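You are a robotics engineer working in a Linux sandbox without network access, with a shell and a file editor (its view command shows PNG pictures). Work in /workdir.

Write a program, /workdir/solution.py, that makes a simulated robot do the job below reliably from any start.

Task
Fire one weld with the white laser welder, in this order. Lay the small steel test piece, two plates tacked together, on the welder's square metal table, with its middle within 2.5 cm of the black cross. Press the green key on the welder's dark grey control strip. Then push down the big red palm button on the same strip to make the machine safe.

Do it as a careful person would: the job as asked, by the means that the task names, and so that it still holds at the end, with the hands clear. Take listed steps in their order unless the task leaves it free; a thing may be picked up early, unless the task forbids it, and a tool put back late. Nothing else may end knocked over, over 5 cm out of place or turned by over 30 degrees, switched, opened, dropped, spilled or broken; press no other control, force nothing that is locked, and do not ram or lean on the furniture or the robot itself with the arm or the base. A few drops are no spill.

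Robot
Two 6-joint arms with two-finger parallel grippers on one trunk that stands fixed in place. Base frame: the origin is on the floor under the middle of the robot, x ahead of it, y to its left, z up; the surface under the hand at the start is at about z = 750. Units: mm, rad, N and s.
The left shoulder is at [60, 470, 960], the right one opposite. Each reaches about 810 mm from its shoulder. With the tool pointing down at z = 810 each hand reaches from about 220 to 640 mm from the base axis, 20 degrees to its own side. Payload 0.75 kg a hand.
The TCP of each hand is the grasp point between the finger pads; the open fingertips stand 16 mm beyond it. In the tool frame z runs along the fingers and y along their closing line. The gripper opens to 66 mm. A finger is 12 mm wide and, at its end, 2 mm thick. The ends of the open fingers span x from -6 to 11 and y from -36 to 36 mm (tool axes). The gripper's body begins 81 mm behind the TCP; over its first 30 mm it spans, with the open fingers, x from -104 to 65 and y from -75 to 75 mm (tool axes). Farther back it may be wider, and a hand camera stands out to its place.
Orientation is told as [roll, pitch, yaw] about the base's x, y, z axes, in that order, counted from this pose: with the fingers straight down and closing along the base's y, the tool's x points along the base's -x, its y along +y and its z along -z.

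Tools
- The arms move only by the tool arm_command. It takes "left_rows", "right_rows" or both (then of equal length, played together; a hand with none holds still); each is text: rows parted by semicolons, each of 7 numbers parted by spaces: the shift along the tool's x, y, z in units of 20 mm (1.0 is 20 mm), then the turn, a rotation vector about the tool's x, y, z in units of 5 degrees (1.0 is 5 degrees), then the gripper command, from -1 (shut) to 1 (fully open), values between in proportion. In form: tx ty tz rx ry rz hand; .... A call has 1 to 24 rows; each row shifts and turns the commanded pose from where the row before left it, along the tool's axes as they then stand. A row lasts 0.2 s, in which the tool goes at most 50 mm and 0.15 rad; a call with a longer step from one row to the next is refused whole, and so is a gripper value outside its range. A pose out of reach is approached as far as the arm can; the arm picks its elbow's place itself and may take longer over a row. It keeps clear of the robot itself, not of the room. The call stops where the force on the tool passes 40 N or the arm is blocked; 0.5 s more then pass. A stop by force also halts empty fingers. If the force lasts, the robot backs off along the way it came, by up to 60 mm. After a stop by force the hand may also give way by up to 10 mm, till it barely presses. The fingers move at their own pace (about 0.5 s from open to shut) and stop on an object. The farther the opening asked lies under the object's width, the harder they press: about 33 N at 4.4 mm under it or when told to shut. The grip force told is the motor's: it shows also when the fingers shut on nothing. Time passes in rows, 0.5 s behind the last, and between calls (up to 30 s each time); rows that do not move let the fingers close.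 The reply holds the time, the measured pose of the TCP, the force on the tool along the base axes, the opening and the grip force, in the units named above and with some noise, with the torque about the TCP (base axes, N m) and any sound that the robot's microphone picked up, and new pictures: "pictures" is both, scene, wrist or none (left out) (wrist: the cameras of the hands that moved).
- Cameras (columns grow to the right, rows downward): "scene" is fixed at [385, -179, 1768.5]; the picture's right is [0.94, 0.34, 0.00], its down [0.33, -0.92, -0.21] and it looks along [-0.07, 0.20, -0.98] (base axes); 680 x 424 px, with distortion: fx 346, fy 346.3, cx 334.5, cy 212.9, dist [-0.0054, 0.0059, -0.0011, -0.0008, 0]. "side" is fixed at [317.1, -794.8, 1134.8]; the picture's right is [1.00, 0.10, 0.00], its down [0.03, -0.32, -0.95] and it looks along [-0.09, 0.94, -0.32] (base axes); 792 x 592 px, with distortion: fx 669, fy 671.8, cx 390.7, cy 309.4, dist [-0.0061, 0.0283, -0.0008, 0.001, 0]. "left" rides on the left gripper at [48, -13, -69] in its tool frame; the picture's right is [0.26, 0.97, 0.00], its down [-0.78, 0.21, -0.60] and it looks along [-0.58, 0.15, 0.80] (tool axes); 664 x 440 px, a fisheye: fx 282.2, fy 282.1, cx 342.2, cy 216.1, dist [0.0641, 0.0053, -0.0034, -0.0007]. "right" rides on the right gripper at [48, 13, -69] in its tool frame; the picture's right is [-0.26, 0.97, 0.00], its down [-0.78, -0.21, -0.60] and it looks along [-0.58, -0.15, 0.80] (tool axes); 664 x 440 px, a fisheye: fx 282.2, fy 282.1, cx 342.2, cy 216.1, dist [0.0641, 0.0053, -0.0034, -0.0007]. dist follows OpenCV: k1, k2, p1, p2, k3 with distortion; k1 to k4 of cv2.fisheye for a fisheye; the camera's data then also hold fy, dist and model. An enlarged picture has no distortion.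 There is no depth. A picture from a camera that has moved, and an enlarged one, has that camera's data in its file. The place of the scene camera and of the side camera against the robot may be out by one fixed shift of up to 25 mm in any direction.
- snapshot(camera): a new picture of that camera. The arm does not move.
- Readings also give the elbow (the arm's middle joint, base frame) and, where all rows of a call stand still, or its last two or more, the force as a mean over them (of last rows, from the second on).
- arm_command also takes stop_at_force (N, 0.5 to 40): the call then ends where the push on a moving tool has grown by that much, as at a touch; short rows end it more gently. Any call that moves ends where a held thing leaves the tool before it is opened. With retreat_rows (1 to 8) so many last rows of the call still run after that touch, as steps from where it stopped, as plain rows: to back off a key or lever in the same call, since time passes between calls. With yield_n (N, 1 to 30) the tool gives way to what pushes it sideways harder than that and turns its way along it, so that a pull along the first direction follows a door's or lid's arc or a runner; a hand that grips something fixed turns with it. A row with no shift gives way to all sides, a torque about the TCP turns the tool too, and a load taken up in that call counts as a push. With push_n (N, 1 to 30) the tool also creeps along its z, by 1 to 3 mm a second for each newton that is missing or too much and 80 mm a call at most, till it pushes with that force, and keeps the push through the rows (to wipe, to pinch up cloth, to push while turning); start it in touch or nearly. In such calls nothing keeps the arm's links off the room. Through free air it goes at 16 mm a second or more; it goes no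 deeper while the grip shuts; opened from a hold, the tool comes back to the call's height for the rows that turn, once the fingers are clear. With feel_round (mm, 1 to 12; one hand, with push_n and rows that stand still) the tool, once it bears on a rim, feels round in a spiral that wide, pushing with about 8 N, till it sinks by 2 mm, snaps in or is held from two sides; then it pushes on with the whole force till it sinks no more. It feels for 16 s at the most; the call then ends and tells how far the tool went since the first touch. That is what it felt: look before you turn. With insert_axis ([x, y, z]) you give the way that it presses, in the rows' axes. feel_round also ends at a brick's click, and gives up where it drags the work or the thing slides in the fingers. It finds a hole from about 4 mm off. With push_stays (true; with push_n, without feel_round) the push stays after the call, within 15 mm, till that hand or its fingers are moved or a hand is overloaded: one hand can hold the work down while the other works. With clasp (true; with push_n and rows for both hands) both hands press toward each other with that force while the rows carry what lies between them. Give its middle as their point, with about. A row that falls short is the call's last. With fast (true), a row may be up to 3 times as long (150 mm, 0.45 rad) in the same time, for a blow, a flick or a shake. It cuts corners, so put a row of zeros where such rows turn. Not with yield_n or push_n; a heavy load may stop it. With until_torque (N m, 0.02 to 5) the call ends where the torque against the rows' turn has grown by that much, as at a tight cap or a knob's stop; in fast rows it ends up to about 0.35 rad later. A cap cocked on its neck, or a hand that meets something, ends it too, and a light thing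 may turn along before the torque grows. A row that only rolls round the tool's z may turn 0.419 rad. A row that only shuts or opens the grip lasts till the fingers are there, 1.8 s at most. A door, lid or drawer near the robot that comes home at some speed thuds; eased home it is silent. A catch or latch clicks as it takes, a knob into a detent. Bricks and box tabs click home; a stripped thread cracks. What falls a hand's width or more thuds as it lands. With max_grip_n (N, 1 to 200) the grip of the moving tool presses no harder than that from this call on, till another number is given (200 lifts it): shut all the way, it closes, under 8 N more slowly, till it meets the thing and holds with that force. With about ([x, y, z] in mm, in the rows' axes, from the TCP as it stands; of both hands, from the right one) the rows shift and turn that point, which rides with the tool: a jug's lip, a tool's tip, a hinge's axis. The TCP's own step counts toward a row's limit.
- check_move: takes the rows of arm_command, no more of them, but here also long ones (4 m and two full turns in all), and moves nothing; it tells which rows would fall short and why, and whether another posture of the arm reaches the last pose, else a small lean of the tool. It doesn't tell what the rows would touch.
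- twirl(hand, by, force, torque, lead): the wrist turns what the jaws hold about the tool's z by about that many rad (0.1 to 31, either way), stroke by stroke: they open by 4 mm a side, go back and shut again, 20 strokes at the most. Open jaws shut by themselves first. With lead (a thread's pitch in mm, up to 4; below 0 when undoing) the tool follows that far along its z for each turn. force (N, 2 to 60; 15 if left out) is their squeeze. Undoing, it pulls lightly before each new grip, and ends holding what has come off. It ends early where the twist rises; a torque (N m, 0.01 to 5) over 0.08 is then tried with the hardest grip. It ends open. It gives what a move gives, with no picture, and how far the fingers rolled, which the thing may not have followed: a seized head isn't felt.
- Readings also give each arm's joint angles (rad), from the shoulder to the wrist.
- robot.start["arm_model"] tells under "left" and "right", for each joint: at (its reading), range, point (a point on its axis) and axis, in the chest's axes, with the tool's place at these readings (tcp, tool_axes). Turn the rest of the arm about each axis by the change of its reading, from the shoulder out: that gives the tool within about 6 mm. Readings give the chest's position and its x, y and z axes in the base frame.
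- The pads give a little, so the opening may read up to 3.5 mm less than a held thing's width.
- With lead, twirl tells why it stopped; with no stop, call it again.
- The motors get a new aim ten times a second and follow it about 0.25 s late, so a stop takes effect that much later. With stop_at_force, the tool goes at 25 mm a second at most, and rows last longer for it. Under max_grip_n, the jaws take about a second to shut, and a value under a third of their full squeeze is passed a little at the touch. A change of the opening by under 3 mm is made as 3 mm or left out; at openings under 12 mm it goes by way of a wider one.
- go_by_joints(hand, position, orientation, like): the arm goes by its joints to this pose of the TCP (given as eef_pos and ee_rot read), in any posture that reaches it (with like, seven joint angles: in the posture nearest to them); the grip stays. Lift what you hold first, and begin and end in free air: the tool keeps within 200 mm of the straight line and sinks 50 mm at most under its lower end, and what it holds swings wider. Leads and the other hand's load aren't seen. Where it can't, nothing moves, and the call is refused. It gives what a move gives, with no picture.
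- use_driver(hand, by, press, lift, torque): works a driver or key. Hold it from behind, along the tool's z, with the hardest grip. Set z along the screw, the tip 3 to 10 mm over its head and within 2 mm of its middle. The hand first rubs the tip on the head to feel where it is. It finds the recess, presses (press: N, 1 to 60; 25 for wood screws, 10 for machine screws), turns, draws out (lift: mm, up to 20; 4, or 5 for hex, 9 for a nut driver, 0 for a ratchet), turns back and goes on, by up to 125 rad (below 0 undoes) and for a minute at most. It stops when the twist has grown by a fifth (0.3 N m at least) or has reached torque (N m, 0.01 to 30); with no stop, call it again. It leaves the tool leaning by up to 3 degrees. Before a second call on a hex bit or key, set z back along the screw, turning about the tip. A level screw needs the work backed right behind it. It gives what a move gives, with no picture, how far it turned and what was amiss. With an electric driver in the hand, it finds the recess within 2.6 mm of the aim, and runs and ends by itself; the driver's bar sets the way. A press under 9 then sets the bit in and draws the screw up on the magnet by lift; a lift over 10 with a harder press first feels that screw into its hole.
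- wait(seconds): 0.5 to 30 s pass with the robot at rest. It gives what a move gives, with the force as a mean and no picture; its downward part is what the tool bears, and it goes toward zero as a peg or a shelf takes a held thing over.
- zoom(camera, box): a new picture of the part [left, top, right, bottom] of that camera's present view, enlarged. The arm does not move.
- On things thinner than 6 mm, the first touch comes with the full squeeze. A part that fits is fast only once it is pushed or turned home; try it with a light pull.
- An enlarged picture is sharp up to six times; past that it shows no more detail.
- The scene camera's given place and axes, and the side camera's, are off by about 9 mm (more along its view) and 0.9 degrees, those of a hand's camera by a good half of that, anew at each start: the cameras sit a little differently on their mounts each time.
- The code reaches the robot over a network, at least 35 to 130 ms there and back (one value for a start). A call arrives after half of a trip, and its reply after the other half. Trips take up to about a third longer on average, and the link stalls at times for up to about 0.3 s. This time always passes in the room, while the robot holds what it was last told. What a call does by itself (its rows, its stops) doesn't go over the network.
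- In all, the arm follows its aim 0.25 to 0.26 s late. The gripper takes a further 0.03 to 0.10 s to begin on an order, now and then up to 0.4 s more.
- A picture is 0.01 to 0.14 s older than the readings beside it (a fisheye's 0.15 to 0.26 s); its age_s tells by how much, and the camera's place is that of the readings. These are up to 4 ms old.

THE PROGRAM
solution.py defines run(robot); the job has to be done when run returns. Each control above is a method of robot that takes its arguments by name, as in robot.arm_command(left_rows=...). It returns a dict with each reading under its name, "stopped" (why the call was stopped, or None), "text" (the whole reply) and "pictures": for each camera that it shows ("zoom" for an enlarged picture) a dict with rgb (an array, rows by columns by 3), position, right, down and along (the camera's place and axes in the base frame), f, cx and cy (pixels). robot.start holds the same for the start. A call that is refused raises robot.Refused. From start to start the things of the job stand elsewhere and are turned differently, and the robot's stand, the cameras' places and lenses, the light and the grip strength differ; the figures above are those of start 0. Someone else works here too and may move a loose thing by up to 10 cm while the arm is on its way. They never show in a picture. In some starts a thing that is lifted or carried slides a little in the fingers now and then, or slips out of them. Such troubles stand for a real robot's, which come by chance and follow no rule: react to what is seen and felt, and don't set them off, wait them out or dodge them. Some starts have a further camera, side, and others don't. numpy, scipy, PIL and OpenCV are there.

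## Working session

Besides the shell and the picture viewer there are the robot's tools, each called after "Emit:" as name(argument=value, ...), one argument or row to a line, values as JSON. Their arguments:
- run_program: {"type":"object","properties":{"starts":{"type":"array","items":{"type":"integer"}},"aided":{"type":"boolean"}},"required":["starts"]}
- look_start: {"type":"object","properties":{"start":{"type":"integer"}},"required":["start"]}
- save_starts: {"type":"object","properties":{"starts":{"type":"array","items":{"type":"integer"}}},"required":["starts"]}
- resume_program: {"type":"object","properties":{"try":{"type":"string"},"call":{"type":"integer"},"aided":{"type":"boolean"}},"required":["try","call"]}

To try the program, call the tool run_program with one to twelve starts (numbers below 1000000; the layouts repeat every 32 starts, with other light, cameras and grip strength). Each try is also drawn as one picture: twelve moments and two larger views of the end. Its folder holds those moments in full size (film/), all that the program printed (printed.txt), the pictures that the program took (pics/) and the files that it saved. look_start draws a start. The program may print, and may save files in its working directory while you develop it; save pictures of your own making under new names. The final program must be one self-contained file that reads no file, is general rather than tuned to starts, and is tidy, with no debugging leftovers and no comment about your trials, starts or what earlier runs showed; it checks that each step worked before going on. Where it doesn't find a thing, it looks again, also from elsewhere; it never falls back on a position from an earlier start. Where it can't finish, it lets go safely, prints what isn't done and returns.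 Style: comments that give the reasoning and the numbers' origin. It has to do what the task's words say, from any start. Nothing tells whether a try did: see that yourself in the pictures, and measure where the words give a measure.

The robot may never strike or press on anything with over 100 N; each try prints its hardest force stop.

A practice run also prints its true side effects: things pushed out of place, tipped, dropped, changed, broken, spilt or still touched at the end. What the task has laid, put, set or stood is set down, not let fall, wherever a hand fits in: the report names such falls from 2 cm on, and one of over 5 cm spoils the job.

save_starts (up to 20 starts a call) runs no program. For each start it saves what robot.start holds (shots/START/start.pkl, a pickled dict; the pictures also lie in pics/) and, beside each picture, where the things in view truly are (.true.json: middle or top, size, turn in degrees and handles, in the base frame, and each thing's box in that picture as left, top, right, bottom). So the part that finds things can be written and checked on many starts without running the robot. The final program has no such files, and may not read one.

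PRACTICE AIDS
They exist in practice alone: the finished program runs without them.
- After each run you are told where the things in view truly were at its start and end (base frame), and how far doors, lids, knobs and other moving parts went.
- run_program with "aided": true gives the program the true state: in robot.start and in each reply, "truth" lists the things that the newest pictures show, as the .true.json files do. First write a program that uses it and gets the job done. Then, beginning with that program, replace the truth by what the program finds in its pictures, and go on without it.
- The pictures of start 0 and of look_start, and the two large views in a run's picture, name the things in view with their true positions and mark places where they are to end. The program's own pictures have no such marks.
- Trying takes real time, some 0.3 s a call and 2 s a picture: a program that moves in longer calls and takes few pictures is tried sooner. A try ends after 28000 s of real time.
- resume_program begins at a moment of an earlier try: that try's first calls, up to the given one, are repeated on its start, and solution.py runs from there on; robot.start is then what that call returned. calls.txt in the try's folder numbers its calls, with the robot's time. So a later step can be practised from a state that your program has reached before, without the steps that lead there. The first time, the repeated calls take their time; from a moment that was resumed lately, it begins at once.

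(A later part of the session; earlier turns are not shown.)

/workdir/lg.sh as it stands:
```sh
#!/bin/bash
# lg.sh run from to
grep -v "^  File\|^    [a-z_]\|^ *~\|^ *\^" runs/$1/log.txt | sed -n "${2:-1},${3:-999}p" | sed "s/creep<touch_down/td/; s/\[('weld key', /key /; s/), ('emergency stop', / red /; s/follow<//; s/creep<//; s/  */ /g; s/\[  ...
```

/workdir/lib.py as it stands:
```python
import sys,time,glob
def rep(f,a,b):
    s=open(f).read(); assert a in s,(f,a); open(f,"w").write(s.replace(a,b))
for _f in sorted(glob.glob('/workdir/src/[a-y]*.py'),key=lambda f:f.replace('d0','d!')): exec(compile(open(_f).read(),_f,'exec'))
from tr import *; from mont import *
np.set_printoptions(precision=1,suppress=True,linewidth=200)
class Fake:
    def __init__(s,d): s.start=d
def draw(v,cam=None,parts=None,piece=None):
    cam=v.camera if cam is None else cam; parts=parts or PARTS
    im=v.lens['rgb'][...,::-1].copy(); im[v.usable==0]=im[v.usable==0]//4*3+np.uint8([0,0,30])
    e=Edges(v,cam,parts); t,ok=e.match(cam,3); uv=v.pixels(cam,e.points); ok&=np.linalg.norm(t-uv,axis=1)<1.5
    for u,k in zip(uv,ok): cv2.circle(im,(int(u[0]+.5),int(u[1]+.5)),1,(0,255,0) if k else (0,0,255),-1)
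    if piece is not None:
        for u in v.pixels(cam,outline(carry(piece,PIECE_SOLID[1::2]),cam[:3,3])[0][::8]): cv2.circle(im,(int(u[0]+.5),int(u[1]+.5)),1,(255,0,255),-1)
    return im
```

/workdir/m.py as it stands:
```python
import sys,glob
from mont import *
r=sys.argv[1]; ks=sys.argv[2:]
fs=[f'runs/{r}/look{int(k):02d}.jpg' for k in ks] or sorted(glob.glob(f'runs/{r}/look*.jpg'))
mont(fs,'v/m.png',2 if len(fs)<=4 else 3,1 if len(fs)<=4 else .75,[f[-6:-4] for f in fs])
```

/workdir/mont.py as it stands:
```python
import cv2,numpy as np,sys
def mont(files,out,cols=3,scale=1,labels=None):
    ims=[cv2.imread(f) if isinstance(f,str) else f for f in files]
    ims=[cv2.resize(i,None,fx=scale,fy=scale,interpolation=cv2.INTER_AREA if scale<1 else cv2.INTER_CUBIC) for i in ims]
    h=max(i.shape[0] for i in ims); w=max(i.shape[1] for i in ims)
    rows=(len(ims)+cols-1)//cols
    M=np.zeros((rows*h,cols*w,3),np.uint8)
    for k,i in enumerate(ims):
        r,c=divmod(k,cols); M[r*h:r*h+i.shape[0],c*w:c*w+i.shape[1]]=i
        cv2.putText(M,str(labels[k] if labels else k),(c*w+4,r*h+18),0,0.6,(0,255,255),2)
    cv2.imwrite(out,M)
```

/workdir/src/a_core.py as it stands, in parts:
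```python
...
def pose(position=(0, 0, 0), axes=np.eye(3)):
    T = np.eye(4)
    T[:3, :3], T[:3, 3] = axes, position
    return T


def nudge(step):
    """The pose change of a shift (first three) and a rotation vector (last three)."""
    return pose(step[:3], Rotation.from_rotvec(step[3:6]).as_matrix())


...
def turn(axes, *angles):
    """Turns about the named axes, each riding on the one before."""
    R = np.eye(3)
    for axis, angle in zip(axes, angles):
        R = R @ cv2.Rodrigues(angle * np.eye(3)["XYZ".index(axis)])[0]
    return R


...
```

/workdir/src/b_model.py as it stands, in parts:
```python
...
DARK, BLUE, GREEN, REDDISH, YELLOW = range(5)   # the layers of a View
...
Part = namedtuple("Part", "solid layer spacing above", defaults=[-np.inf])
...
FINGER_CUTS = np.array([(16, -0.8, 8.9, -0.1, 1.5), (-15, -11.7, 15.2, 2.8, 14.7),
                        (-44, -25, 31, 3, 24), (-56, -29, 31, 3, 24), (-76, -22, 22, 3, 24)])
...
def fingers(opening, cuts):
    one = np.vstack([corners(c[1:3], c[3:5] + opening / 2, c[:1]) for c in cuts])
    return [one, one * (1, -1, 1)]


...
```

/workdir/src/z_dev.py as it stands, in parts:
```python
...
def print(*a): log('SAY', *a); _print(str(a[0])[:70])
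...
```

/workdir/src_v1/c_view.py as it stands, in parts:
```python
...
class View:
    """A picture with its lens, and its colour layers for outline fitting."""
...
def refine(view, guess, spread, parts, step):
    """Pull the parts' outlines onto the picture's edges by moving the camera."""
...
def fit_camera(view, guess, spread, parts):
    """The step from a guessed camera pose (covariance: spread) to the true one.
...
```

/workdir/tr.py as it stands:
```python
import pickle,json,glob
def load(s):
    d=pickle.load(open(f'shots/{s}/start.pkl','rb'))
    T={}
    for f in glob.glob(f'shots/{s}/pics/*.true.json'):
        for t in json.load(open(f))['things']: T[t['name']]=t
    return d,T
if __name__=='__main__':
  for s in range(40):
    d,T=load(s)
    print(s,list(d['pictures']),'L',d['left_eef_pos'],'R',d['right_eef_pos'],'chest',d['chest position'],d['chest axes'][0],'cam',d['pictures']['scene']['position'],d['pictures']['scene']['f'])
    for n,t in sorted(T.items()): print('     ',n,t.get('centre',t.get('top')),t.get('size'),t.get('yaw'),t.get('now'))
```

Emit:
run_program(
  starts=[12,1,3,10,18,21,26,31],
  aided=true,
)

```text
start 12: the program ran to its end; ended at 258 s after 130 calls; force stops 0; side effects: none; picture: runs/013_start12/film.png
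truly, at the start (base frame, mm): tacked steel coupon middle [565.0, 41.0, 754.0], turned -90.0 degrees; laser welder table top [420.0, 300.0, 790.0], turned -90.0 degrees; laser welder weld key middle [330.0, -120.0, 756.0], slid to -0.0 (shut 0.0, open 4.0); laser welder emergency stop middle [330.0, -400.0, 774.0], slid to 0.0 (shut 0.0, open 8.0); laser welder main switch middle [330.0, 0.0, 761.0], turned to 90.0 degrees (shut 0.0, open 90.0)
truly, at the end (base frame, mm): tacked steel coupon middle [423.0, 301.0, 794.0], turned -56.0 degrees; laser welder table top [420.0, 300.0, 790.0], turned -90.0 degrees; laser welder weld key middle [330.0, -120.0, 756.0], slid to -0.0 (shut 0.0, open 4.0); laser welder emergency stop middle [330.0, -400.0, 766.0], slid to 8.0 (shut 0.0, open 8.0); scanner turntable power switch middle [287.0, -692.0, 742.0], turned to -0.0 degrees (shut 0.0, open 50.0); laser welder main switch middle [330.0, 0.0, 761.0], turned to 90.0 degrees (shut 0.0, open 90.0); scanner turntable platter middle [420.0, -780.0, 782.0], turned to 0.0 degrees (shut 0.0, open 360.0)
truly, parts that move: laser welder weld key slides from 0 (shut) to 4 (open) mm: -0 at the start, -0 to 4 on the way, -0 at the end; laser welder emergency stop slides from 0 (shut) to 8 (open) mm: 0 at the start, 0 to 8 on the way, 8 at the end; laser welder main switch turns from 0 (shut) to 90 (open) degrees: 90 at the start, 90 to 90 on the way, 90 at the end; scanner turntable power switch turns from 0 (shut) to 50 (open) degrees: -0 at the start, -0 to -0 on the way, -0 at the end; scanner turntable platter turns from 0 (shut) to 360 (open) degrees: 0 at the start, 0 to 0 on the way, 0 at the end
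Trying again: the piece is not where it was
Done: the piece lies on the cross, one weld is fired, the machine is s

start 1: the program ran to its end; ended at 274 s after 139 calls; force stops 0; side effects: none; picture: runs/013_start1/film.png
truly, at the start (base frame, mm): tacked steel coupon middle [573.0, 90.0, 754.0], turned -90.0 degrees; laser welder table top [420.0, 350.0, 790.0], turned -90.0 degrees; laser welder weld key middle [330.0, -70.0, 756.0], slid to -0.0 (shut 0.0, open 4.0); laser welder emergency stop middle [330.0, -350.0, 774.0], slid to 0.0 (shut 0.0, open 8.0); laser welder main switch middle [330.0, 50.0, 761.0], turned to 90.0 degrees (shut 0.0, open 90.0)
truly, at the end (base frame, mm): tacked steel coupon middle [426.0, 354.0, 794.0], turned -60.0 degrees; laser welder table top [420.0, 350.0, 790.0], turned -90.0 degrees; laser welder weld key middle [330.0, -70.0, 756.0], slid to -0.0 (shut 0.0, open 4.0); laser welder emergency stop middle [330.0, -350.0, 766.0], slid to 8.0 (shut 0.0, open 8.0); laser welder main switch middle [330.0, 50.0, 761.0], turned to 90.0 degrees (shut 0.0, open 90.0); scanner turntable power switch middle [287.0, -642.0, 742.0], turned to -0.0 degrees (shut 0.0, open 50.0); scanner turntable platter middle [420.0, -730.0, 782.0], turned to 0.0 degrees (shut 0.0, open 360.0)
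truly, parts that move: laser welder weld key slides from 0 (shut) to 4 (open) mm: -0 at the start, -0 to 4 on the way, -0 at the end; laser welder emergency stop slides from 0 (shut) to 8 (open) mm: 0 at the start, 0 to 8 on the way, 8 at the end; laser welder main switch turns from 0 (shut) to 90 (open) degrees: 90 at the start, 90 to 90 on the way, 90 at the end; scanner turntable power switch turns from 0 (shut) to 50 (open) degrees: -0 at the start, -0 to -0 on the way, -0 at the end; scanner turntable platter turns from 0 (shut) to 360 (open) degrees: 0 at the start, 0 to 0 on the way, 0 at the end
Trying again: stopped in row 4 (left hand): the held thing left the to
Trying again: stopped in row 7 (left hand): the held thing left the to
Trying again: stopped in row 2 (left hand): the held thing left the to
Done: the piece lies on the cross, one weld is fired, the machine is s

start 3: the program ran to its end; ended at 158 s after 81 calls; force stops 0; side effects: none; picture: runs/013_start3/film.png
truly, at the start (base frame, mm): tacked steel coupon middle [452.0, 20.0, 754.0], turned -90.0 degrees; laser welder table top [420.0, 400.0, 790.0], turned -90.0 degrees; laser welder weld key middle [330.0, -20.0, 756.0], slid to -0.0 (shut 0.0, open 4.0); laser welder emergency stop middle [330.0, -300.0, 774.0], slid to 0.0 (shut 0.0, open 8.0); laser welder main switch middle [330.0, 100.0, 761.0], turned to 90.0 degrees (shut 0.0, open 90.0)
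truly, at the end (base frame, mm): tacked steel coupon middle [423.0, 401.0, 794.0], turned -57.0 degrees; laser welder table top [420.0, 400.0, 790.0], turned -90.0 degrees; laser welder weld key middle [330.0, -20.0, 756.0], slid to -0.0 (shut 0.0, open 4.0); laser welder emergency stop middle [330.0, -300.0, 766.0], slid to 8.0 (shut 0.0, open 8.0); laser welder main switch middle [330.0, 100.0, 761.0], turned to 90.0 degrees (shut 0.0, open 90.0); scanner turntable power switch middle [287.0, -592.0, 742.0], turned to -0.0 degrees (shut 0.0, open 50.0); scanner turntable platter middle [420.0, -680.0, 782.0], turned to 0.0 degrees (shut 0.0, open 360.0)
truly, parts that move: laser welder weld key slides from 0 (shut) to 4 (open) mm: -0 at the start, -0 to 4 on the way, -0 at the end; laser welder emergency stop slides from 0 (shut) to 8 (open) mm: 0 at the start, 0 to 8 on the way, 8 at the end; laser welder main switch turns from 0 (shut) to 90 (open) degrees: 90 at the start, 90 to 90 on the way, 90 at the end; scanner turntable power switch turns from 0 (shut) to 50 (open) degrees: -0 at the start, -0 to -0 on the way, -0 at the end; scanner turntable platter turns from 0 (shut) to 360 (open) degrees: 0 at the start, 0 to 0 on the way, 0 at the end
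Trying again: the piece is not where it was
Done: the piece lies on the cross, one weld is fired, the machine is s

start 10: the program ran to its end; ended at 180 s after 106 calls; force stops 0; side effects: none; picture: runs/013_start10/film.png
truly, at the start (base frame, mm): tacked steel coupon middle [377.0, 19.0, 754.0], turned -90.0 degrees; laser welder table top [370.0, 400.0, 790.0], turned -90.0 degrees; laser welder weld key middle [280.0, -20.0, 756.0], slid to -0.0 (shut 0.0, open 4.0); laser welder emergency stop middle [280.0, -300.0, 774.0], slid to 0.0 (shut 0.0, open 8.0); laser welder main switch middle [280.0, 100.0, 761.0], turned to 90.0 degrees (shut 0.0, open 90.0)
truly, at the end (base frame, mm): tacked steel coupon middle [373.0, 402.0, 794.0], turned -41.0 degrees; laser welder table top [370.0, 400.0, 790.0], turned -90.0 degrees; laser welder weld key middle [280.0, -20.0, 756.0], slid to -0.0 (shut 0.0, open 4.0); laser welder emergency stop middle [280.0, -300.0, 766.0], slid to 8.0 (shut 0.0, open 8.0); laser welder main switch middle [280.0, 100.0, 761.0], turned to 90.0 degrees (shut 0.0, open 90.0); scanner turntable power switch middle [237.0, -592.0, 742.0], turned to -0.0 degrees (shut 0.0, open 50.0); scanner turntable platter middle [370.0, -680.0, 782.0], turned to 0.0 degrees (shut 0.0, open 360.0)
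truly, parts that move: laser welder weld key slides from 0 (shut) to 4 (open) mm: -0 at the start, -0 to 4 on the way, -0 at the end; laser welder emergency stop slides from 0 (shut) to 8 (open) mm: 0 at the start, 0 to 8 on the way, 8 at the end; laser welder main switch turns from 0 (shut) to 90 (open) degrees: 90 at the start, 90 to 90 on the way, 90 at the end; scanner turntable power switch turns from 0 (shut) to 50 (open) degrees: -0 at the start, -0 to -0 on the way, -0 at the end; scanner turntable platter turns from 0 (shut) to 360 (open) degrees: 0 at the start, 0 to 0 on the way, 0 at the end
Trying again: stopped in row 4 (left hand): the held thing left the to
Done: the piece lies on the cross, one weld is fired, the machine is s

start 18: the program ran to its end; ended at 111 s after 62 calls; force stops 1, the hardest at 40 N; side effects: none; picture: runs/013_start18/film.png
truly, at the start (base frame, mm): tacked steel coupon middle [413.0, 108.0, 754.0], turned -90.0 degrees; laser welder table top [520.0, 350.0, 790.0], turned -90.0 degrees; laser welder weld key middle [430.0, -70.0, 756.0], slid to -0.0 (shut 0.0, open 4.0); laser welder emergency stop middle [430.0, -350.0, 774.0], slid to 0.0 (shut 0.0, open 8.0); laser welder main switch middle [430.0, 50.0, 761.0], turned to 90.0 degrees (shut 0.0, open 90.0)
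truly, at the end (base frame, mm): tacked steel coupon middle [524.0, 350.0, 794.0], turned -109.0 degrees; laser welder table top [520.0, 350.0, 790.0], turned -90.0 degrees; laser welder weld key middle [430.0, -70.0, 756.0], slid to -0.0 (shut 0.0, open 4.0); laser welder emergency stop middle [430.0, -350.0, 774.0], slid to 0.0 (shut 0.0, open 8.0); scanner turntable power switch middle [387.0, -642.0, 742.0], turned to -0.0 degrees (shut 0.0, open 50.0); laser welder main switch middle [430.0, 50.0, 761.0], turned to 90.0 degrees (shut 0.0, open 90.0); scanner turntable platter middle [520.0, -730.0, 782.0], turned to 0.0 degrees (shut 0.0, open 360.0)
truly, parts that move: laser welder weld key slides from 0 (shut) to 4 (open) mm: -0 at the start, -0 to 4 on the way, -0 at the end; laser welder emergency stop slides from 0 (shut) to 8 (open) mm: 0 at the start, 0 to 0 on the way, 0 at the end; laser welder main switch turns from 0 (shut) to 90 (open) degrees: 90 at the start, 90 to 90 on the way, 90 at the end; scanner turntable power switch turns from 0 (shut) to 50 (open) degrees: -0 at the start, -0 to -0 on the way, -0 at the end; scanner turntable platter turns from 0 (shut) to 360 (open) degrees: 0 at the start, 0 to 0 on the way, 0 at the end
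Not done: fire the weld, push the red button (stopped in row 2 (right

start 21: the program ran to its end; ended at 246 s after 116 calls; force stops 0; side effects: none; picture: runs/013_start21/film.png
truly, at the start (base frame, mm): tacked steel coupon middle [527.0, 48.0, 754.0], turned -90.0 degrees; laser welder table top [420.0, 300.0, 790.0], turned -90.0 degrees; laser welder weld key middle [330.0, -120.0, 756.0], slid to -0.0 (shut 0.0, open 4.0); laser welder emergency stop middle [330.0, -400.0, 774.0], slid to 0.0 (shut 0.0, open 8.0); laser welder main switch middle [330.0, 0.0, 761.0], turned to 90.0 degrees (shut 0.0, open 90.0)
truly, at the end (base frame, mm): tacked steel coupon middle [425.0, 299.0, 794.0], turned -62.0 degrees; laser welder table top [420.0, 300.0, 790.0], turned -90.0 degrees; laser welder weld key middle [330.0, -120.0, 756.0], slid to -0.0 (shut 0.0, open 4.0); laser welder emergency stop middle [330.0, -400.0, 766.0], slid to 8.0 (shut 0.0, open 8.0); scanner turntable power switch middle [287.0, -692.0, 742.0], turned to -0.0 degrees (shut 0.0, open 50.0); laser welder main switch middle [330.0, 0.0, 761.0], turned to 90.0 degrees (shut 0.0, open 90.0)
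truly, parts that move: laser welder weld key slides from 0 (shut) to 4 (open) mm: -0 at the start, -0 to 4 on the way, -0 at the end; laser welder emergency stop slides from 0 (shut) to 8 (open) mm: 0 at the start, 0 to 8 on the way, 8 at the end; laser welder main switch turns from 0 (shut) to 90 (open) degrees: 90 at the start, 90 to 90 on the way, 90 at the end; scanner turntable power switch turns from 0 (shut) to 50 (open) degrees: -0 at the start, -0 to -0 on the way, -0 at the end; scanner turntable platter turns from 0 (shut) to 360 (open) degrees: 0 at the start, 0 to 0 on the way, 0 at the end
Trying again: the piece is not where it was
Done: the piece lies on the cross, one weld is fired, the machine is s

start 26: the program ran to its end; ended at 146 s after 75 calls; force stops 0; side effects: none; picture: runs/013_start26/film.png
truly, at the start (base frame, mm): tacked steel coupon middle [387.0, 70.0, 754.0], turned -90.0 degrees; laser welder table top [420.0, 400.0, 790.0], turned -90.0 degrees; laser welder weld key middle [330.0, -20.0, 756.0], slid to -0.0 (shut 0.0, open 4.0); laser welder emergency stop middle [330.0, -300.0, 774.0], slid to 0.0 (shut 0.0, open 8.0); laser welder main switch middle [330.0, 100.0, 761.0], turned to 90.0 degrees (shut 0.0, open 90.0)
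truly, at the end (base frame, mm): tacked steel coupon middle [416.0, 403.0, 794.0], turned -57.0 degrees; laser welder table top [420.0, 400.0, 790.0], turned -90.0 degrees; laser welder weld key middle [330.0, -20.0, 756.0], slid to -0.0 (shut 0.0, open 4.0); laser welder emergency stop middle [330.0, -300.0, 766.0], slid to 8.0 (shut 0.0, open 8.0); laser welder main switch middle [330.0, 100.0, 761.0], turned to 90.0 degrees (shut 0.0, open 90.0); scanner turntable power switch middle [287.0, -592.0, 742.0], turned to -0.0 degrees (shut 0.0, open 50.0); scanner turntable platter middle [420.0, -680.0, 782.0], turned to 0.0 degrees (shut 0.0, open 360.0)
truly, parts that move: laser welder weld key slides from 0 (shut) to 4 (open) mm: -0 at the start, -0 to 4 on the way, -0 at the end; laser welder emergency stop slides from 0 (shut) to 8 (open) mm: 0 at the start, 0 to 8 on the way, 8 at the end; laser welder main switch turns from 0 (shut) to 90 (open) degrees: 90 at the start, 90 to 90 on the way, 90 at the end; scanner turntable power switch turns from 0 (shut) to 50 (open) degrees: -0 at the start, -0 to -0 on the way, -0 at the end; scanner turntable platter turns from 0 (shut) to 360 (open) degrees: 0 at the start, 0 to 0 on the way, 0 at the end
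Trying again: the piece is not where it was
Done: the piece lies on the cross, one weld is fired, the machine is s

start 31: the program ran to its end; ended at 143 s after 79 calls; force stops 0; side effects: none; picture: runs/013_start31/film.png
truly, at the start (base frame, mm): tacked steel coupon middle [442.0, -17.0, 754.0], turned -90.0 degrees; laser welder table top [370.0, 350.0, 790.0], turned -90.0 degrees; laser welder weld key middle [280.0, -70.0, 756.0], slid to -0.0 (shut 0.0, open 4.0); laser welder emergency stop middle [280.0, -350.0, 774.0], slid to 0.0 (shut 0.0, open 8.0); laser welder main switch middle [280.0, 50.0, 761.0], turned to 90.0 degrees (shut 0.0, open 90.0)
truly, at the end (base frame, mm): tacked steel coupon middle [375.0, 350.0, 794.0], turned -51.0 degrees; laser welder table top [370.0, 350.0, 790.0], turned -90.0 degrees; laser welder weld key middle [280.0, -70.0, 756.0], slid to -0.0 (shut 0.0, open 4.0); laser welder emergency stop middle [280.0, -350.0, 766.0], slid to 8.0 (shut 0.0, open 8.0); laser welder main switch middle [280.0, 50.0, 761.0], turned to 90.0 degrees (shut 0.0, open 90.0); scanner turntable power switch middle [237.0, -642.0, 742.0], turned to -0.0 degrees (shut 0.0, open 50.0); scanner turntable platter middle [370.0, -730.0, 782.0], turned to 0.0 degrees (shut 0.0, open 360.0)
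truly, parts that move: laser welder weld key slides from 0 (shut) to 4 (open) mm: -0 at the start, -0 to 3.6 on the way, -0 at the end; laser welder emergency stop slides from 0 (shut) to 8 (open) mm: 0 at the start, 0 to 8 on the way, 8 at the end; laser welder main switch turns from 0 (shut) to 90 (open) degrees: 90 at the start, 90 to 90 on the way, 90 at the end; scanner turntable power switch turns from 0 (shut) to 50 (open) degrees: -0 at the start, -0 to -0 on the way, -0 at the end; scanner turntable platter turns from 0 (shut) to 360 (open) degrees: 0 at the start, 0 to 0 on the way, 0 at the end
Done: the piece lies on the cross, one weld is fired, the machine is s
```

```bash
cd /workdir && ./lg.sh 013_start18 | tail -22 | cut -c1-130; echo; for s in 31 10; do ./lg.sh 013_start$s | grep -B2 "bear<press" | cut -c1-120; done; cat o0.txt
```

```text
 TRUTH [4. 0. 794.] -109.0 key -0.0 red 0.0)]
 LOOK 11 True 170 0.94 [-0.5 -0.2 -0.1] [-0. 0. -0.] [-92.9 -422. 776.9]
44 t 88.5 r trim [-90.5 -419.7 770.6] lead [-4 -8 -4 -2 -15 -1] F [-17.1, -18.9, 6.4] w 0.0 el0.99 
45 t 89.5 r trim [-88.5 -417.8 768.2] lead [-4 -1 6 -4 -13 3] F [5.1, 6.6, 14.1] w 0.0 el0.99 heard: click
46 t 90.6 r trim [-88.5 -417.8 768.3] lead [-4 5 11 -4 -9 1] F [-11.3, -11.1, 12.6] w 0.0 el0.99 
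47 t 91.8 r trim [-88.5 -417.9 768.3] lead [-4 12 11 -6 -4 -4] F [-2.0, -1.0, 15.8] w 0.0 el0.99 
48 t 92.8 r trim [-88.5 -418. 768.4] lead [-5 20 11 -6 5 -8] F [0.9, 0.9, 15.9] w 0.0 el0.99 
49 t 93.9 r trim [-88.6 -418.1 768.4] lead [-5 28 12 -4 7 -9] F [12.5, 15.5, 18.1] w 0.0 el0.99 
50 t 94.9 r trim [-88.5 -418.1 768.5] lead [-6 37 10 -3 13 -8] F [8.9, 11.6, 21.4] w 0.0 el0.99 
51 t 96.0 r bear<press [-88.6 -417.9 768.2] lead [0 -7 0 0 4 1] F [16.6, 16.8, 8.5] w 0.0 el1.00 
52 t 97.1 r bear<press [-88.6 -417.9 768.3] lead [0 -1 4 0 4 1] F [-1.9, -2.7, 9.9] w 0.0 el1.00 
53 t 98.1 r bear<press [-88.5 -418. 768.3] lead [1 6 7 -1 4 2] F [0.1, -0.5, 12.0] w 0.0 el1.00 
54 t 99.2 r bear<press [-88.6 -418.1 768.3] lead [1 12 9 0 4 2] F [8.0, 8.8, 13.9] w 0.0 el1.00 
55 t 100.2 r bear<press [-88.5 -418.1 768.4] lead [1 18 13 0 3 2] F [8.0, 8.0, 15.7] w 0.0 el1.00 
56 t 101.2 r bear<press [-88.5 -418.1 768.4] lead [1 25 17 0 3 2] F [6.5, 6.5, 19.2] w 0.0 el1.00 
57 t 102.3 r bear<press [-88.5 -418.2 768.4] lead [1 31 20 1 3 1] F [12.6, 11.9, 20.5] w 0.0 el1.00 
58 t 103.3 r bear<press [-88.5 -418.1 768.4] lead [1 39 20 2 6 0] F [11.7, 11.2, 24.2] w 0.0 el1.00 
59 t 104.4 r bear<press [-88.4 -418.1 768.4] lead [1 45 24 2 6 0] F [11.3, 11.1, 25.4] w 0.0 el1.00 
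60 t 105.6 r bear<press [-88.8 -417.5 768.5] lead [1 51 28 -2 5 4] F [-0.5, 0.1, 0.8] w 0.3 el1.00 stopped in row 2 (right hand): 
SAY Not done: fire the weld, push the red button (stopped in row 2 (right hand): the force on the tool passed its limit at 40 N (t
61 t 107.1 r glide [-89.3 -419.2 778.7] lead [0 -52 -20 3 12 0] F [4.8, 4.1, -8.6] w 0.0 el1.00 
62 t 110.8 r park [-110.5 -670.4 915.4] lead [-4 -38 -1 5 3 0] F [15.9, 6.8, -2.4] w 0.0 el1.76 

45 t 93.6 r trim [-89.8 -419.9 768.6] lead [1 -21 -13 -6 -2 2] F [-3.8, -7.0, 0.3] w 0.0 el1.63 
46 t 94.6 r trim [-89.6 -419.3 764.7] lead [-1 -6 -7 2 -4 -6] F [-4.9, -7.1, 4.2] w 0.0 el1.63 
47 t 95.6 r bear<press [-90.5 -421.2 763.4] lead [1 -7 -3 -2 1 1] F [1.3, 4.0, 3.3] w 0.0 el1.64 
48 t 96.6 r bear<press [-91.1 -422.4 762.2] lead [1 -3 -3 -3 2 1] F [-0.9, -2.7, 3.4] w 0.0 el1.64 
49 t 97.6 r bear<press [-91.6 -422.9 760.4] lead [0 -3 2 -3 0 0] F [-0.2, 1.3, 5.6] w 0.0 el1.64 
50 t 98.6 r bear<press [-92.1 -424. 758.1] lead [0 -3 4 -4 -1 1] F [-4.8, -5.2, 5.5] w 0.0 el1.64 heard: click
51 t 99.6 r bear<press [-92.5 -424.5 756.8] lead [0 1 4 -5 3 1] F [-0.4, 0.0, 7.0] w 0.0 el1.64 
--
59 t 115.7 r trim [-91.4 -700.3 797.5] lead [5 1 1 -6 -6 10] F [3.3, -1.6, 6.9] w 0.0 el2.47 
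60 t 116.7 r trim [-89.9 -700.9 792.8] lead [2 1 1 3 -6 -4] F [2.8, 0.6, 7.1] w 0.0 el2.47 
61 t 117.7 r bear<press [-90. -701.1 792.8] lead [0 -5 2 -1 -2 0] F [0.0, -0.7, 1.5] w 0.0 el2.47 
62 t 118.7 r bear<press [-90.5 -701.3 792.4] lead [0 -3 3 -1 -3 0] F [3.8, 2.1, 4.5] w 0.0 el2.47 
63 t 119.7 r bear<press [-92.4 -702.3 791.5] lead [0 0 0 -1 0 1] F [2.6, 1.8, 5.1] w 0.0 el2.48 
64 t 120.7 r bear<press [-93.4 -702.6 791.1] lead [0 4 -2 -2 2 0] F [2.0, 0.3, 7.5] w 0.0 el2.48 
65 t 121.7 r bear<press [-94.3 -703.4 789.1] lead [-3 -1 -1 5 4 -10] F [-0.1, -1.6, 5.1] w 0.0 el2.48 
66 t 122.7 r bear<press [-95.4 -703.8 788.7] lead [-3 1 -1 5 4 -11] F [3.2, -0.2, 6.7] w 0.0 el2.48 
67 t 123.7 r bear<press [-97.2 -704.5 787.6] lead [-3 -1 1 1 -2 -7] F [-0.7, -0.6, 5.3] w 0.0 el2.48 
68 t 124.7 r bear<press [-97.2 -704.5 787.6] lead [-3 2 2 0 -3 -7] F [2.3, 2.8, 6.6] w 0.0 el2.48 
69 t 125.7 r bear<press [-97.2 -704.5 787.1] lead [-1 4 2 -4 2 0] F [0.5, 2.9, 8.9] w 0.0 el2.49 
70 t 126.7 r bear<press [-97.6 -704.7 786.8] lead [-1 6 4 -4 1 1] F [1.1, 3.0, 9.4] w 0.0 el2.49 
71 t 127.7 r bear<press [-98.7 -705.5 786.2] lead [0 6 6 -4 -4 1] F [0.1, -0.2, 6.5] w 0.0 el2.49 
72 t 128.7 r bear<press [-100.4 -706.3 784.2] lead [0 1 6 -5 -4 1] F [1.7, 3.0, 7.3] w 0.0 el2.49 
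73 t 129.7 r bear<press [-102.3 -707.6 783.3] lead [1 4 0 -6 -1 3] F [2.2, 3.1, 7.5] w 0.0 el2.49 
74 t 130.7 r bear<press [-103. -708.2 781.7] lead [-2 0 1 1 0 -5] F [3.1, -0.2, 5.9] w 0.0 el2.50 heard: click
75 t 131.7 r bear<press [-104. -708.9 781.2] lead [-1 2 -1 1 1 -5] F [3.0, 0.2, 7.6] w 0.0 el2.50 
73 t 133.4 r trim [-91. -421.1 760.5] lead [3 -53 -19 -1 4 -1] F [2.4, 4.6, -7.0] w 0.0 el1.36 
74 t 134.3 r trim [-90. -420.4 763.1] lead [4 -56 -15 -2 0 3] F [4.8, 6.1, -7.5] w 0.0 el1.35 
75 t 135.3 r bear<press [-90.8 -422.3 758.1] lead [0 -16 -1 1 4 -1] F [2.6, 6.4, 6.4] w 0.0 el1.36 heard: click
76 t 136.2 r bear<press [-90.9 -422.8 756.7] lead [0 -13 3 1 3 -1] F [3.3, 5.8, 7.9] w 0.0 el1.36 
--
91 t 158.5 r trim [-91.2 -701.3 790. ] lead [6 -42 -14 3 6 4] F [0.4, 0.4, -9.9] w 0.0 el2.34 
92 t 159.5 r trim [-89.4 -700.6 793.2] lead [8 -41 -14 1 6 1] F [-0.4, 1.0, -10.9] w 0.0 el2.33 
93 t 160.4 r bear<press [-89.9 -702.7 791.8] lead [3 -8 -2 4 -1 2] F [1.6, 3.0, 5.9] w 0.0 el2.34 
94 t 161.4 r bear<press [-91.7 -704.3 790.1] lead [4 -6 -7 3 4 4] F [0.6, 3.4, 7.1] w 0.0 el2.34 
95 t 162.3 r bear<press [-93. -705.2 787.9] lead [3 -12 -4 6 2 1] F [-2.7, -0.9, 4.4] w 0.0 el2.34 
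96 t 163.3 r bear<press [-93.3 -705.4 787.8] lead [2 -9 -2 7 -1 1] F [3.2, 2.8, 5.1] w 0.0 el2.34 
97 t 164.3 r bear<press [-93.5 -705.7 787.5] lead [2 -6 -3 7 3 0] F [-2.4, -1.0, 4.9] w 0.0 el2.35 
98 t 165.2 r bear<press [-93.4 -705.8 787.6] lead [3 -3 0 7 -1 1] F [0.5, 2.5, 9.1] w 0.0 el2.35 
99 t 166.2 r bear<press [-93.3 -705.8 787.1] lead [4 -1 1 6 3 2] F [5.0, 4.4, 11.8] w 0.0 el2.35 
100 t 167.1 r bear<press [-93.9 -706.3 785.6] lead [2 -3 3 11 4 -5] F [4.4, 2.7, 10.0] w 0.0 el2.35 
101 t 168.1 r bear<press [-96.9 -708.5 781.8] lead [3 -12 1 8 1 2] F [0.6, 2.4, 4.3] w 0.0 el2.35 heard: click
102 t 169.0 r bear<press [-98.7 -710.1 780.2] lead [4 -13 -2 7 0 4] F [1.9, 2.8, 7.1] w 0.0 el2.35 
[370. 300.]  4  4 36 16 26  5 |  4  4  8 32 21  9 |  5  4  4 20 20 11
[370. 350.]  4  4  4 17 12  6 |  4  4  4  6 10  9 |  5  4  4  5  7 12
[370. 400.]  4  4  4  5 10 12 |  4  4  4  5  7 12 |  5  4  4  5  7 12
[420. 300.]  4 14 32 16 13  6 |  4  4 60 33 10  9 |  4  4 13 28  8 11
[420. 350.]  4  4 21 17 11  6 |  4  4  4 32 10  9 |  4  4  4  6  8 12
[420. 400.]  4  4  4 16 11 13 |  4  4  4  4 10 18 |  4  4  4  4  6 13
[470. 300.]  4 -- -- 16 11  5 |  4 13 59 32 10  9 |  4  4 59 28  8 11
[470. 350.]  4  4 26 17 11  6 |  4  4 29 31 10  9 |  4  4  4 28  8 14
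[520. 350.]  4 -- -- 17 11  6 |  4  5 68 29 10  9 |  4  4 56 28  8 14
```

```bash
cd /workdir && cat > t13.py <<'E'
from lib import *
import pickle,os
nom={}
for r in sorted(glob.glob('runs/01[013]_*')):
    V=pickle.load(open(r+'/views.pkl','rb')); o=[]
    for side in('left','right'):
        m=[v[4][1] for v in V if v[4] and v[4][0]==side][0]; o+=[m[:3,3]]
    print(r[5:],*o)
E
python3 t13.py; ./lg.sh 013_start18 | grep -A1 " r " | grep "LOOK" ; ./lg.sh 013_start18 | grep "LOOK" | cut -c1-100; python3 m.py 013_start18 0 9 10 11
```

```text
010_start12 [ 49.2 -12.2 -62.2] [ 45.5  12.4 -59.1]
010_start15 [ 51.   -5.  -63.4] [ 47.9  17.5 -67.8]
010_start28 [ 51.2 -11.7 -74.4] [ 47.1  15.6 -63.8]
010_start30 [ 45.1 -15.7 -68.5] [ 49.3   7.6 -66.6]
011_start11 [ 52.6 -19.1 -77.1] [ 46.7  15.6 -64.5]
011_start12 [ 49.2 -12.2 -62.2] [ 45.5  12.4 -59.1]
011_start15 [ 51.   -5.  -63.4] [ 47.9  17.5 -67.8]
011_start5 [ 43.  -11.1 -60.1] [ 51.4  13.1 -65.9]
013_start1 [ 51.7 -12.2 -71.3] [ 41.9  11.4 -62.2]
013_start10 [ 51.7  -7.3 -68.7] [ 44.3  15.2 -66. ]
013_start12 [ 49.2 -12.2 -62.2] [ 45.5  12.4 -59.1]
013_start18 [ 48.1 -13.4 -67.9] [ 49.3  11.1 -69.4]
013_start21 [ 51.  -15.9 -61.2] [ 43.9   8.4 -63.6]
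013_start26 [ 43.6 -17.6 -65.9] [ 48.   15.5 -56.8]
013_start3 [ 46.7 -10.4 -70.6] [ 49.3  13.4 -74.8]
013_start31 [ 50.5 -13.3 -77.3] [ 45.4   7.2 -67.7]
 LOOK 0 True 204 0.95 [-6.9 6.7 13.1] [-2.4 -0. 0.3] [-221.8 -517.4 1053.4]
 LOOK 0 True 204 0.95 [-6.9 6.7 13.1] [-2.4 -0. 0.3] [-221.8 -517.4 1053.4]
 LOOK 1 True 282 0.96 [-3.4 -3.2 0.5] [0. -0.3 0.4] [-115.7 -674. 919. ]
 LOOK 2 True 222 0.93 [7.7 7.3 -0.3] [-0.7 0.8 -0.5] [-178.5 -261.7 1013.7]
 LOOK 4 True 167 0.99 [0.3 -0.6 0.1] [0.4 0.2 -0.3] [-108. -242. 811.4]
 LOOK 5 True 106 1.00 [0.2 0. -0.3] [0.1 0. 0.1] [-107.9 -240.5 775.9]
 LOOK 6 True 85 0.64 [-3.1 0.3 0.8] [-0.3 0. -0.1] [-3.9 -0.3 814.8]
 LOOK 7 True 82 0.83 [-1.1 -1.1 0.3] [0.1 -0. -0.1] [-318.4 0.2 934.6]
 LOOK 9 True 139 1.00 [4.2 -1.1 -2. ] [0.1 -0.3 -0.3] [-26.5 -471. 937.6]
 LOOK 10 True 230 0.91 [-2.8 -0.9 0. ] [-0.3 0.2 0.1] [-93.8 -420.4 821.9]
 LOOK 11 True 170 0.94 [-0.5 -0.2 -0.1] [-0. 0. -0.] [-92.9 -422. 776.9]
```

View /workdir/v/m.png

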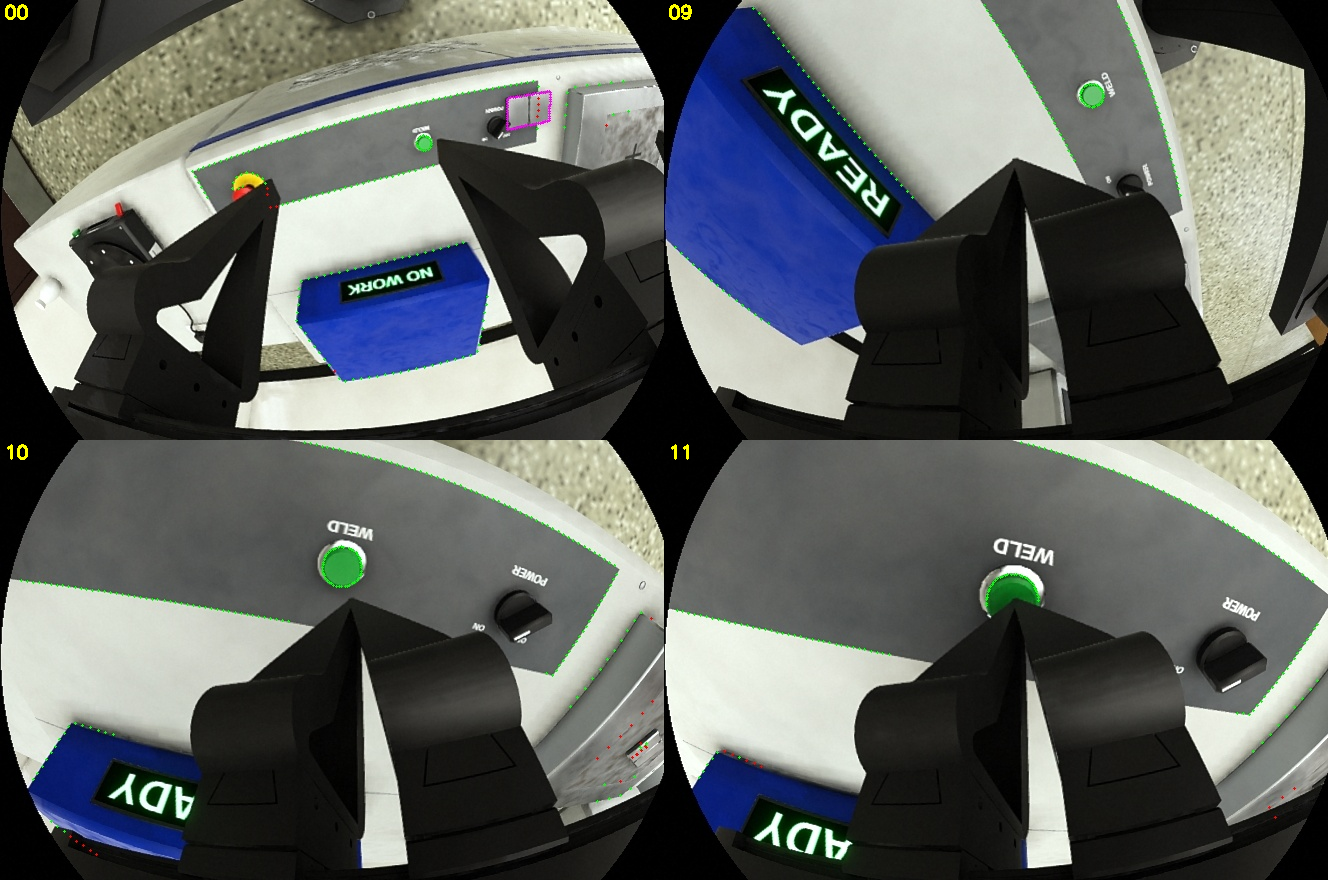

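```bash
cd /workdir && cat > t14.py <<'E'
from lib import *
from multiprocessing import Pool
def f(a):
    s,side=a; d,T=load(s); v=View(d['pictures'][side])
    read=pose(d[side+'_eef_pos'],turn('ZYXY',*d[side+'_ee_rot'][::-1],np.pi)); mount=np.linalg.inv(read)@v.given
    parts={str(k):Part(solid,DARK,2.5,above=-14) for k,solid in enumerate(fingers(d[side+'_grip_width'],FINGER_CUTS[:2]))}
    A=fit_camera(v,mount,np.diag([4.]*3+[.008]*3)**2,parts)
    sp=np.diag([5.]*3+[.008]*3)**2
    B=max([A]+[refine(v,mount,sp,parts,np.r_[x,y,z,0,0,0]) for x in(-8,-4,0,4,8) for y in(-8,-4,0,4,8) for z in(-10,-3,3,10)],key=lambda f:f.merit)
    if s==18 and side=='right':
        cv2.imwrite('v/m.png',np.hstack([cv2.resize(draw(v,mount@nudge(F.step),parts)[100:320,170:540],None,fx=1.8,fy=1.8) for F in(A,B)]))
    return '%d %s %.2f %d %s | %.2f %s'%(s,side[0],A.share,A.points,A.step[:3],B.share,(B.step-A.step)[:3]),A.share,np.abs(B.step-A.step)[:3].max(),B.step
R=Pool(2).map(f,[(s,side) for s in range(40) for side in('left','right')])
for r in R:
    if r[1]<.8 or r[2]>1: print(r[0])
print(np.std([r[3] for r in R],0)*[1,1,1,1e3,1e3,1e3],np.abs([r[3] for r in R]).max(0)*[1,1,1,1e3,1e3,1e3])
E
export OMP_NUM_THREADS=1; time python3 t14.py
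```

```text
0 l 1.00 141 [ -2.2   2.1 -11.7] | 0.92 [-3.2 -4.2 12.8]
1 l 0.97 151 [ 1.4 -1.3 -4.4] | 0.90 [-3.5 -3.9 11.8]
2 r 0.86 148 [-0.2 -2.   2.5] | 0.91 [-5.4  1.6 -3.7]
3 l 0.98 160 [ 2.2  2.3 -0.7] | 0.87 [-3.6 -4.3 11.5]
4 l 0.99 174 [-3.4  2.6  7. ] | 0.93 [-3.8 -5.  12.7]
5 l 1.00 187 [ 0.4 -1.1  9.6] | 0.92 [-4.1 -4.4 11.7]
5 r 0.96 159 [-2.  -2.8  0.1] | 0.90 [-2.5 -1.7  7.2]
6 r 0.95 137 [ -1.    0.3 -13. ] | 0.91 [-2.1 -1.7  6.7]
7 l 1.00 164 [-1.3  5.2  1.3] | 0.91 [ 2.7 -2.   7.5]
7 r 0.92 138 [-3.8 -1.6 -8.7] | 0.90 [-2.3 -1.8  7.1]
8 r 0.91 138 [-0.8  0.6 -7. ] | 0.84 [-2.4 -1.7  7. ]
9 l 0.98 163 [-4.3 -2.5  0.9] | 0.88 [-3.5 -4.1 12.8]
10 r 0.85 147 [2.1 2.3 3.4] | 0.80 [-2.8 -2.   7. ]
11 r 0.85 146 [ 1.3 -0.4  3.2] | 0.79 [-2.7 -1.8  6.8]
14 l 1.00 169 [-2.7 -3.6  2.5] | 0.91 [-3.4 -3.7 11.9]
15 l 0.95 166 [ 8.2 -4.3  3.3] | 0.86 [-3.8 -3.5  9.8]
15 r 0.87 142 [ 3.1  0.4 -0.5] | 0.81 [-2.4 -1.6  6.1]
16 l 0.95 149 [-1.4 -2.4 -3.5] | 0.91 [ 2.4 -2.1  7.4]
17 l 1.00 155 [-2.9  1.1 -3.8] | 0.92 [-3.5 -4.4 12.8]
17 r 0.92 150 [-0.5  1.5 -0.6] | 0.89 [-2.5 -1.8  7. ]
18 l 1.00 165 [-0.7 -0.9 -0. ] | 0.91 [-3.7 -4.2 12.3]
18 r 0.87 140 [-3.7  1.4 -5.3] | 0.79 [-2.1 -2.   7.2]
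19 l 0.99 173 [ 2.1 -1.2  4.3] | 0.89 [-3.8 -4.1 11.2]
20 l 1.00 154 [-4.9  2.4 -3.3] | 0.91 [-3.4 -4.7 13.4]
22 l 1.00 161 [-0.9 -0.8 -0.8] | 0.92 [-3.5 -4.3 13. ]
22 r 0.96 174 [-1.3 -0.4  7.4] | 0.90 [-2.9 -1.8  7.2]
23 l 0.99 174 [0.5 0.6 5.5] | 0.90 [-3.8 -4.4 11.5]
24 l 0.99 154 [-2.4  4.5 -2.4] | 0.89 [-3.4 -4.6 12.5]
24 r 0.96 153 [-4.7  3.  -1.6] | 0.87 [-2.7 -2.1  8.3]
27 r 0.95 147 [ 2.7  3.  -4.3] | 0.90 [-2.3 -2.1  6.9]
28 l 1.00 152 [ 1.8  0.7 -6.1] | 0.90 [-3.5 -4.1 11.8]
28 r 0.86 148 [ 1.1 -1.2  3.6] | 0.82 [-2.6 -1.8  6.6]
29 r 0.88 142 [-6.3  2.8 -1.9] | 0.81 [-2.6 -2.1  8.2]
30 l 0.99 162 [-3.4  1.1  1.2] | 0.91 [-3.6 -4.6 13.1]
31 l 0.91 135 [-0.1  2.6 -8.7] | 0.84 [-1.3 -6.  18.4]
32 l 0.99 158 [ 2.  -0.3 -3.1] | 0.91 [-3.4 -3.6 11. ]
32 r 0.96 157 [-6.6 -2.6 -2.2] | 0.90 [-2.4 -1.8  7.9]
33 r 0.84 155 [ 0.8 -3.3  8.2] | 0.79 [-2.7 -1.8  6.9]
34 l 0.99 160 [ 1.6 -3.2 -1.7] | 0.91 [-3.6 -3.7 11.5]
35 l 0.99 178 [1.1 3.  8. ] | 0.87 [-4.  -4.8 11.5]
35 r 0.96 159 [-4.   3.7  0.6] | 0.91 [-2.7 -2.   8. ]
36 l 1.00 148 [-0.3 -0.8 -8.9] | 0.91 [-3.2 -3.8 12. ]
37 r 0.92 143 [-4.5  7.2 -4. ] | 0.89 [-2.6 -2.2  8.3]
38 l 1.00 145 [  3.8  -3.5 -11. ] | 0.90 [-3.2 -3.1 10.9]
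38 r 0.96 150 [-1.6  3.3 -4.3] | 0.91 [-2.5 -1.9  7.3]
[3.2 3.3 6.7 2.  2.  8.6] [ 9.   8.1 21.3  5.   4.9 24.7]
real	1m13.311s
user	2m23.334s
sys	0m1.113s
```

View /workdir/v/m.png

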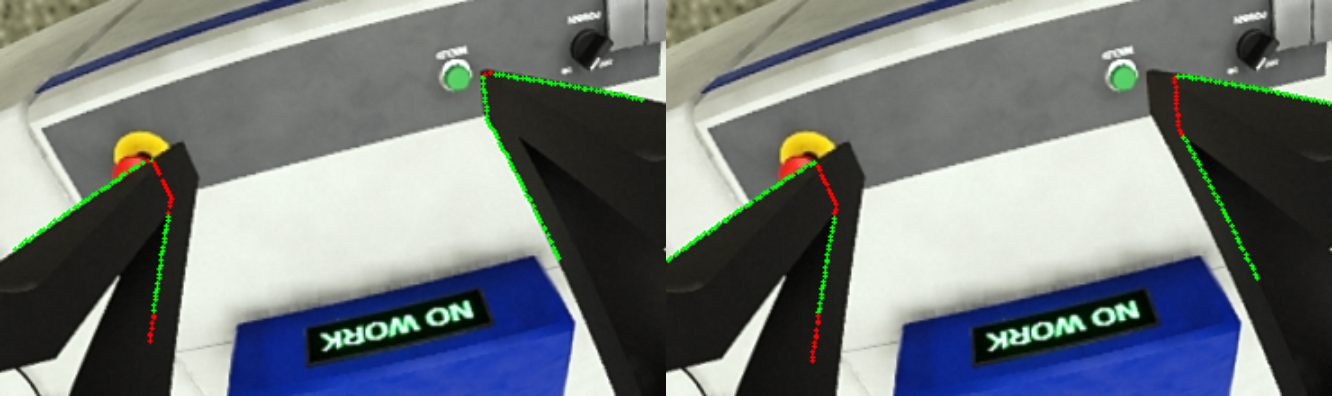

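```bash
cd /workdir && cat > t15.py <<'E'
from lib import *
g=[]
for s in range(40):
  for side in('left','right'):
    d,T=load(s); v=View(d['pictures'][side]); G=v.grey; m=ndimage.binary_erosion(G<.33,iterations=3); m[:120]=0; m[260:]=0; m[:,:150]=0; m[:,520:]=0
    g.append(np.percentile(G[m],[5,50,80,95]))
print(np.percentile(g,[0,10,50,90,100],axis=0)*100)
E
python3 t15.py
```

```text
[[ 3.4  9.8 11.3 15. ]
 [ 4.  10.4 13.3 18.4]
 [ 5.  11.9 15.8 23.1]
 [ 6.  13.6 20.1 26.5]
 [ 6.7 16.5 24.  30.5]]
```

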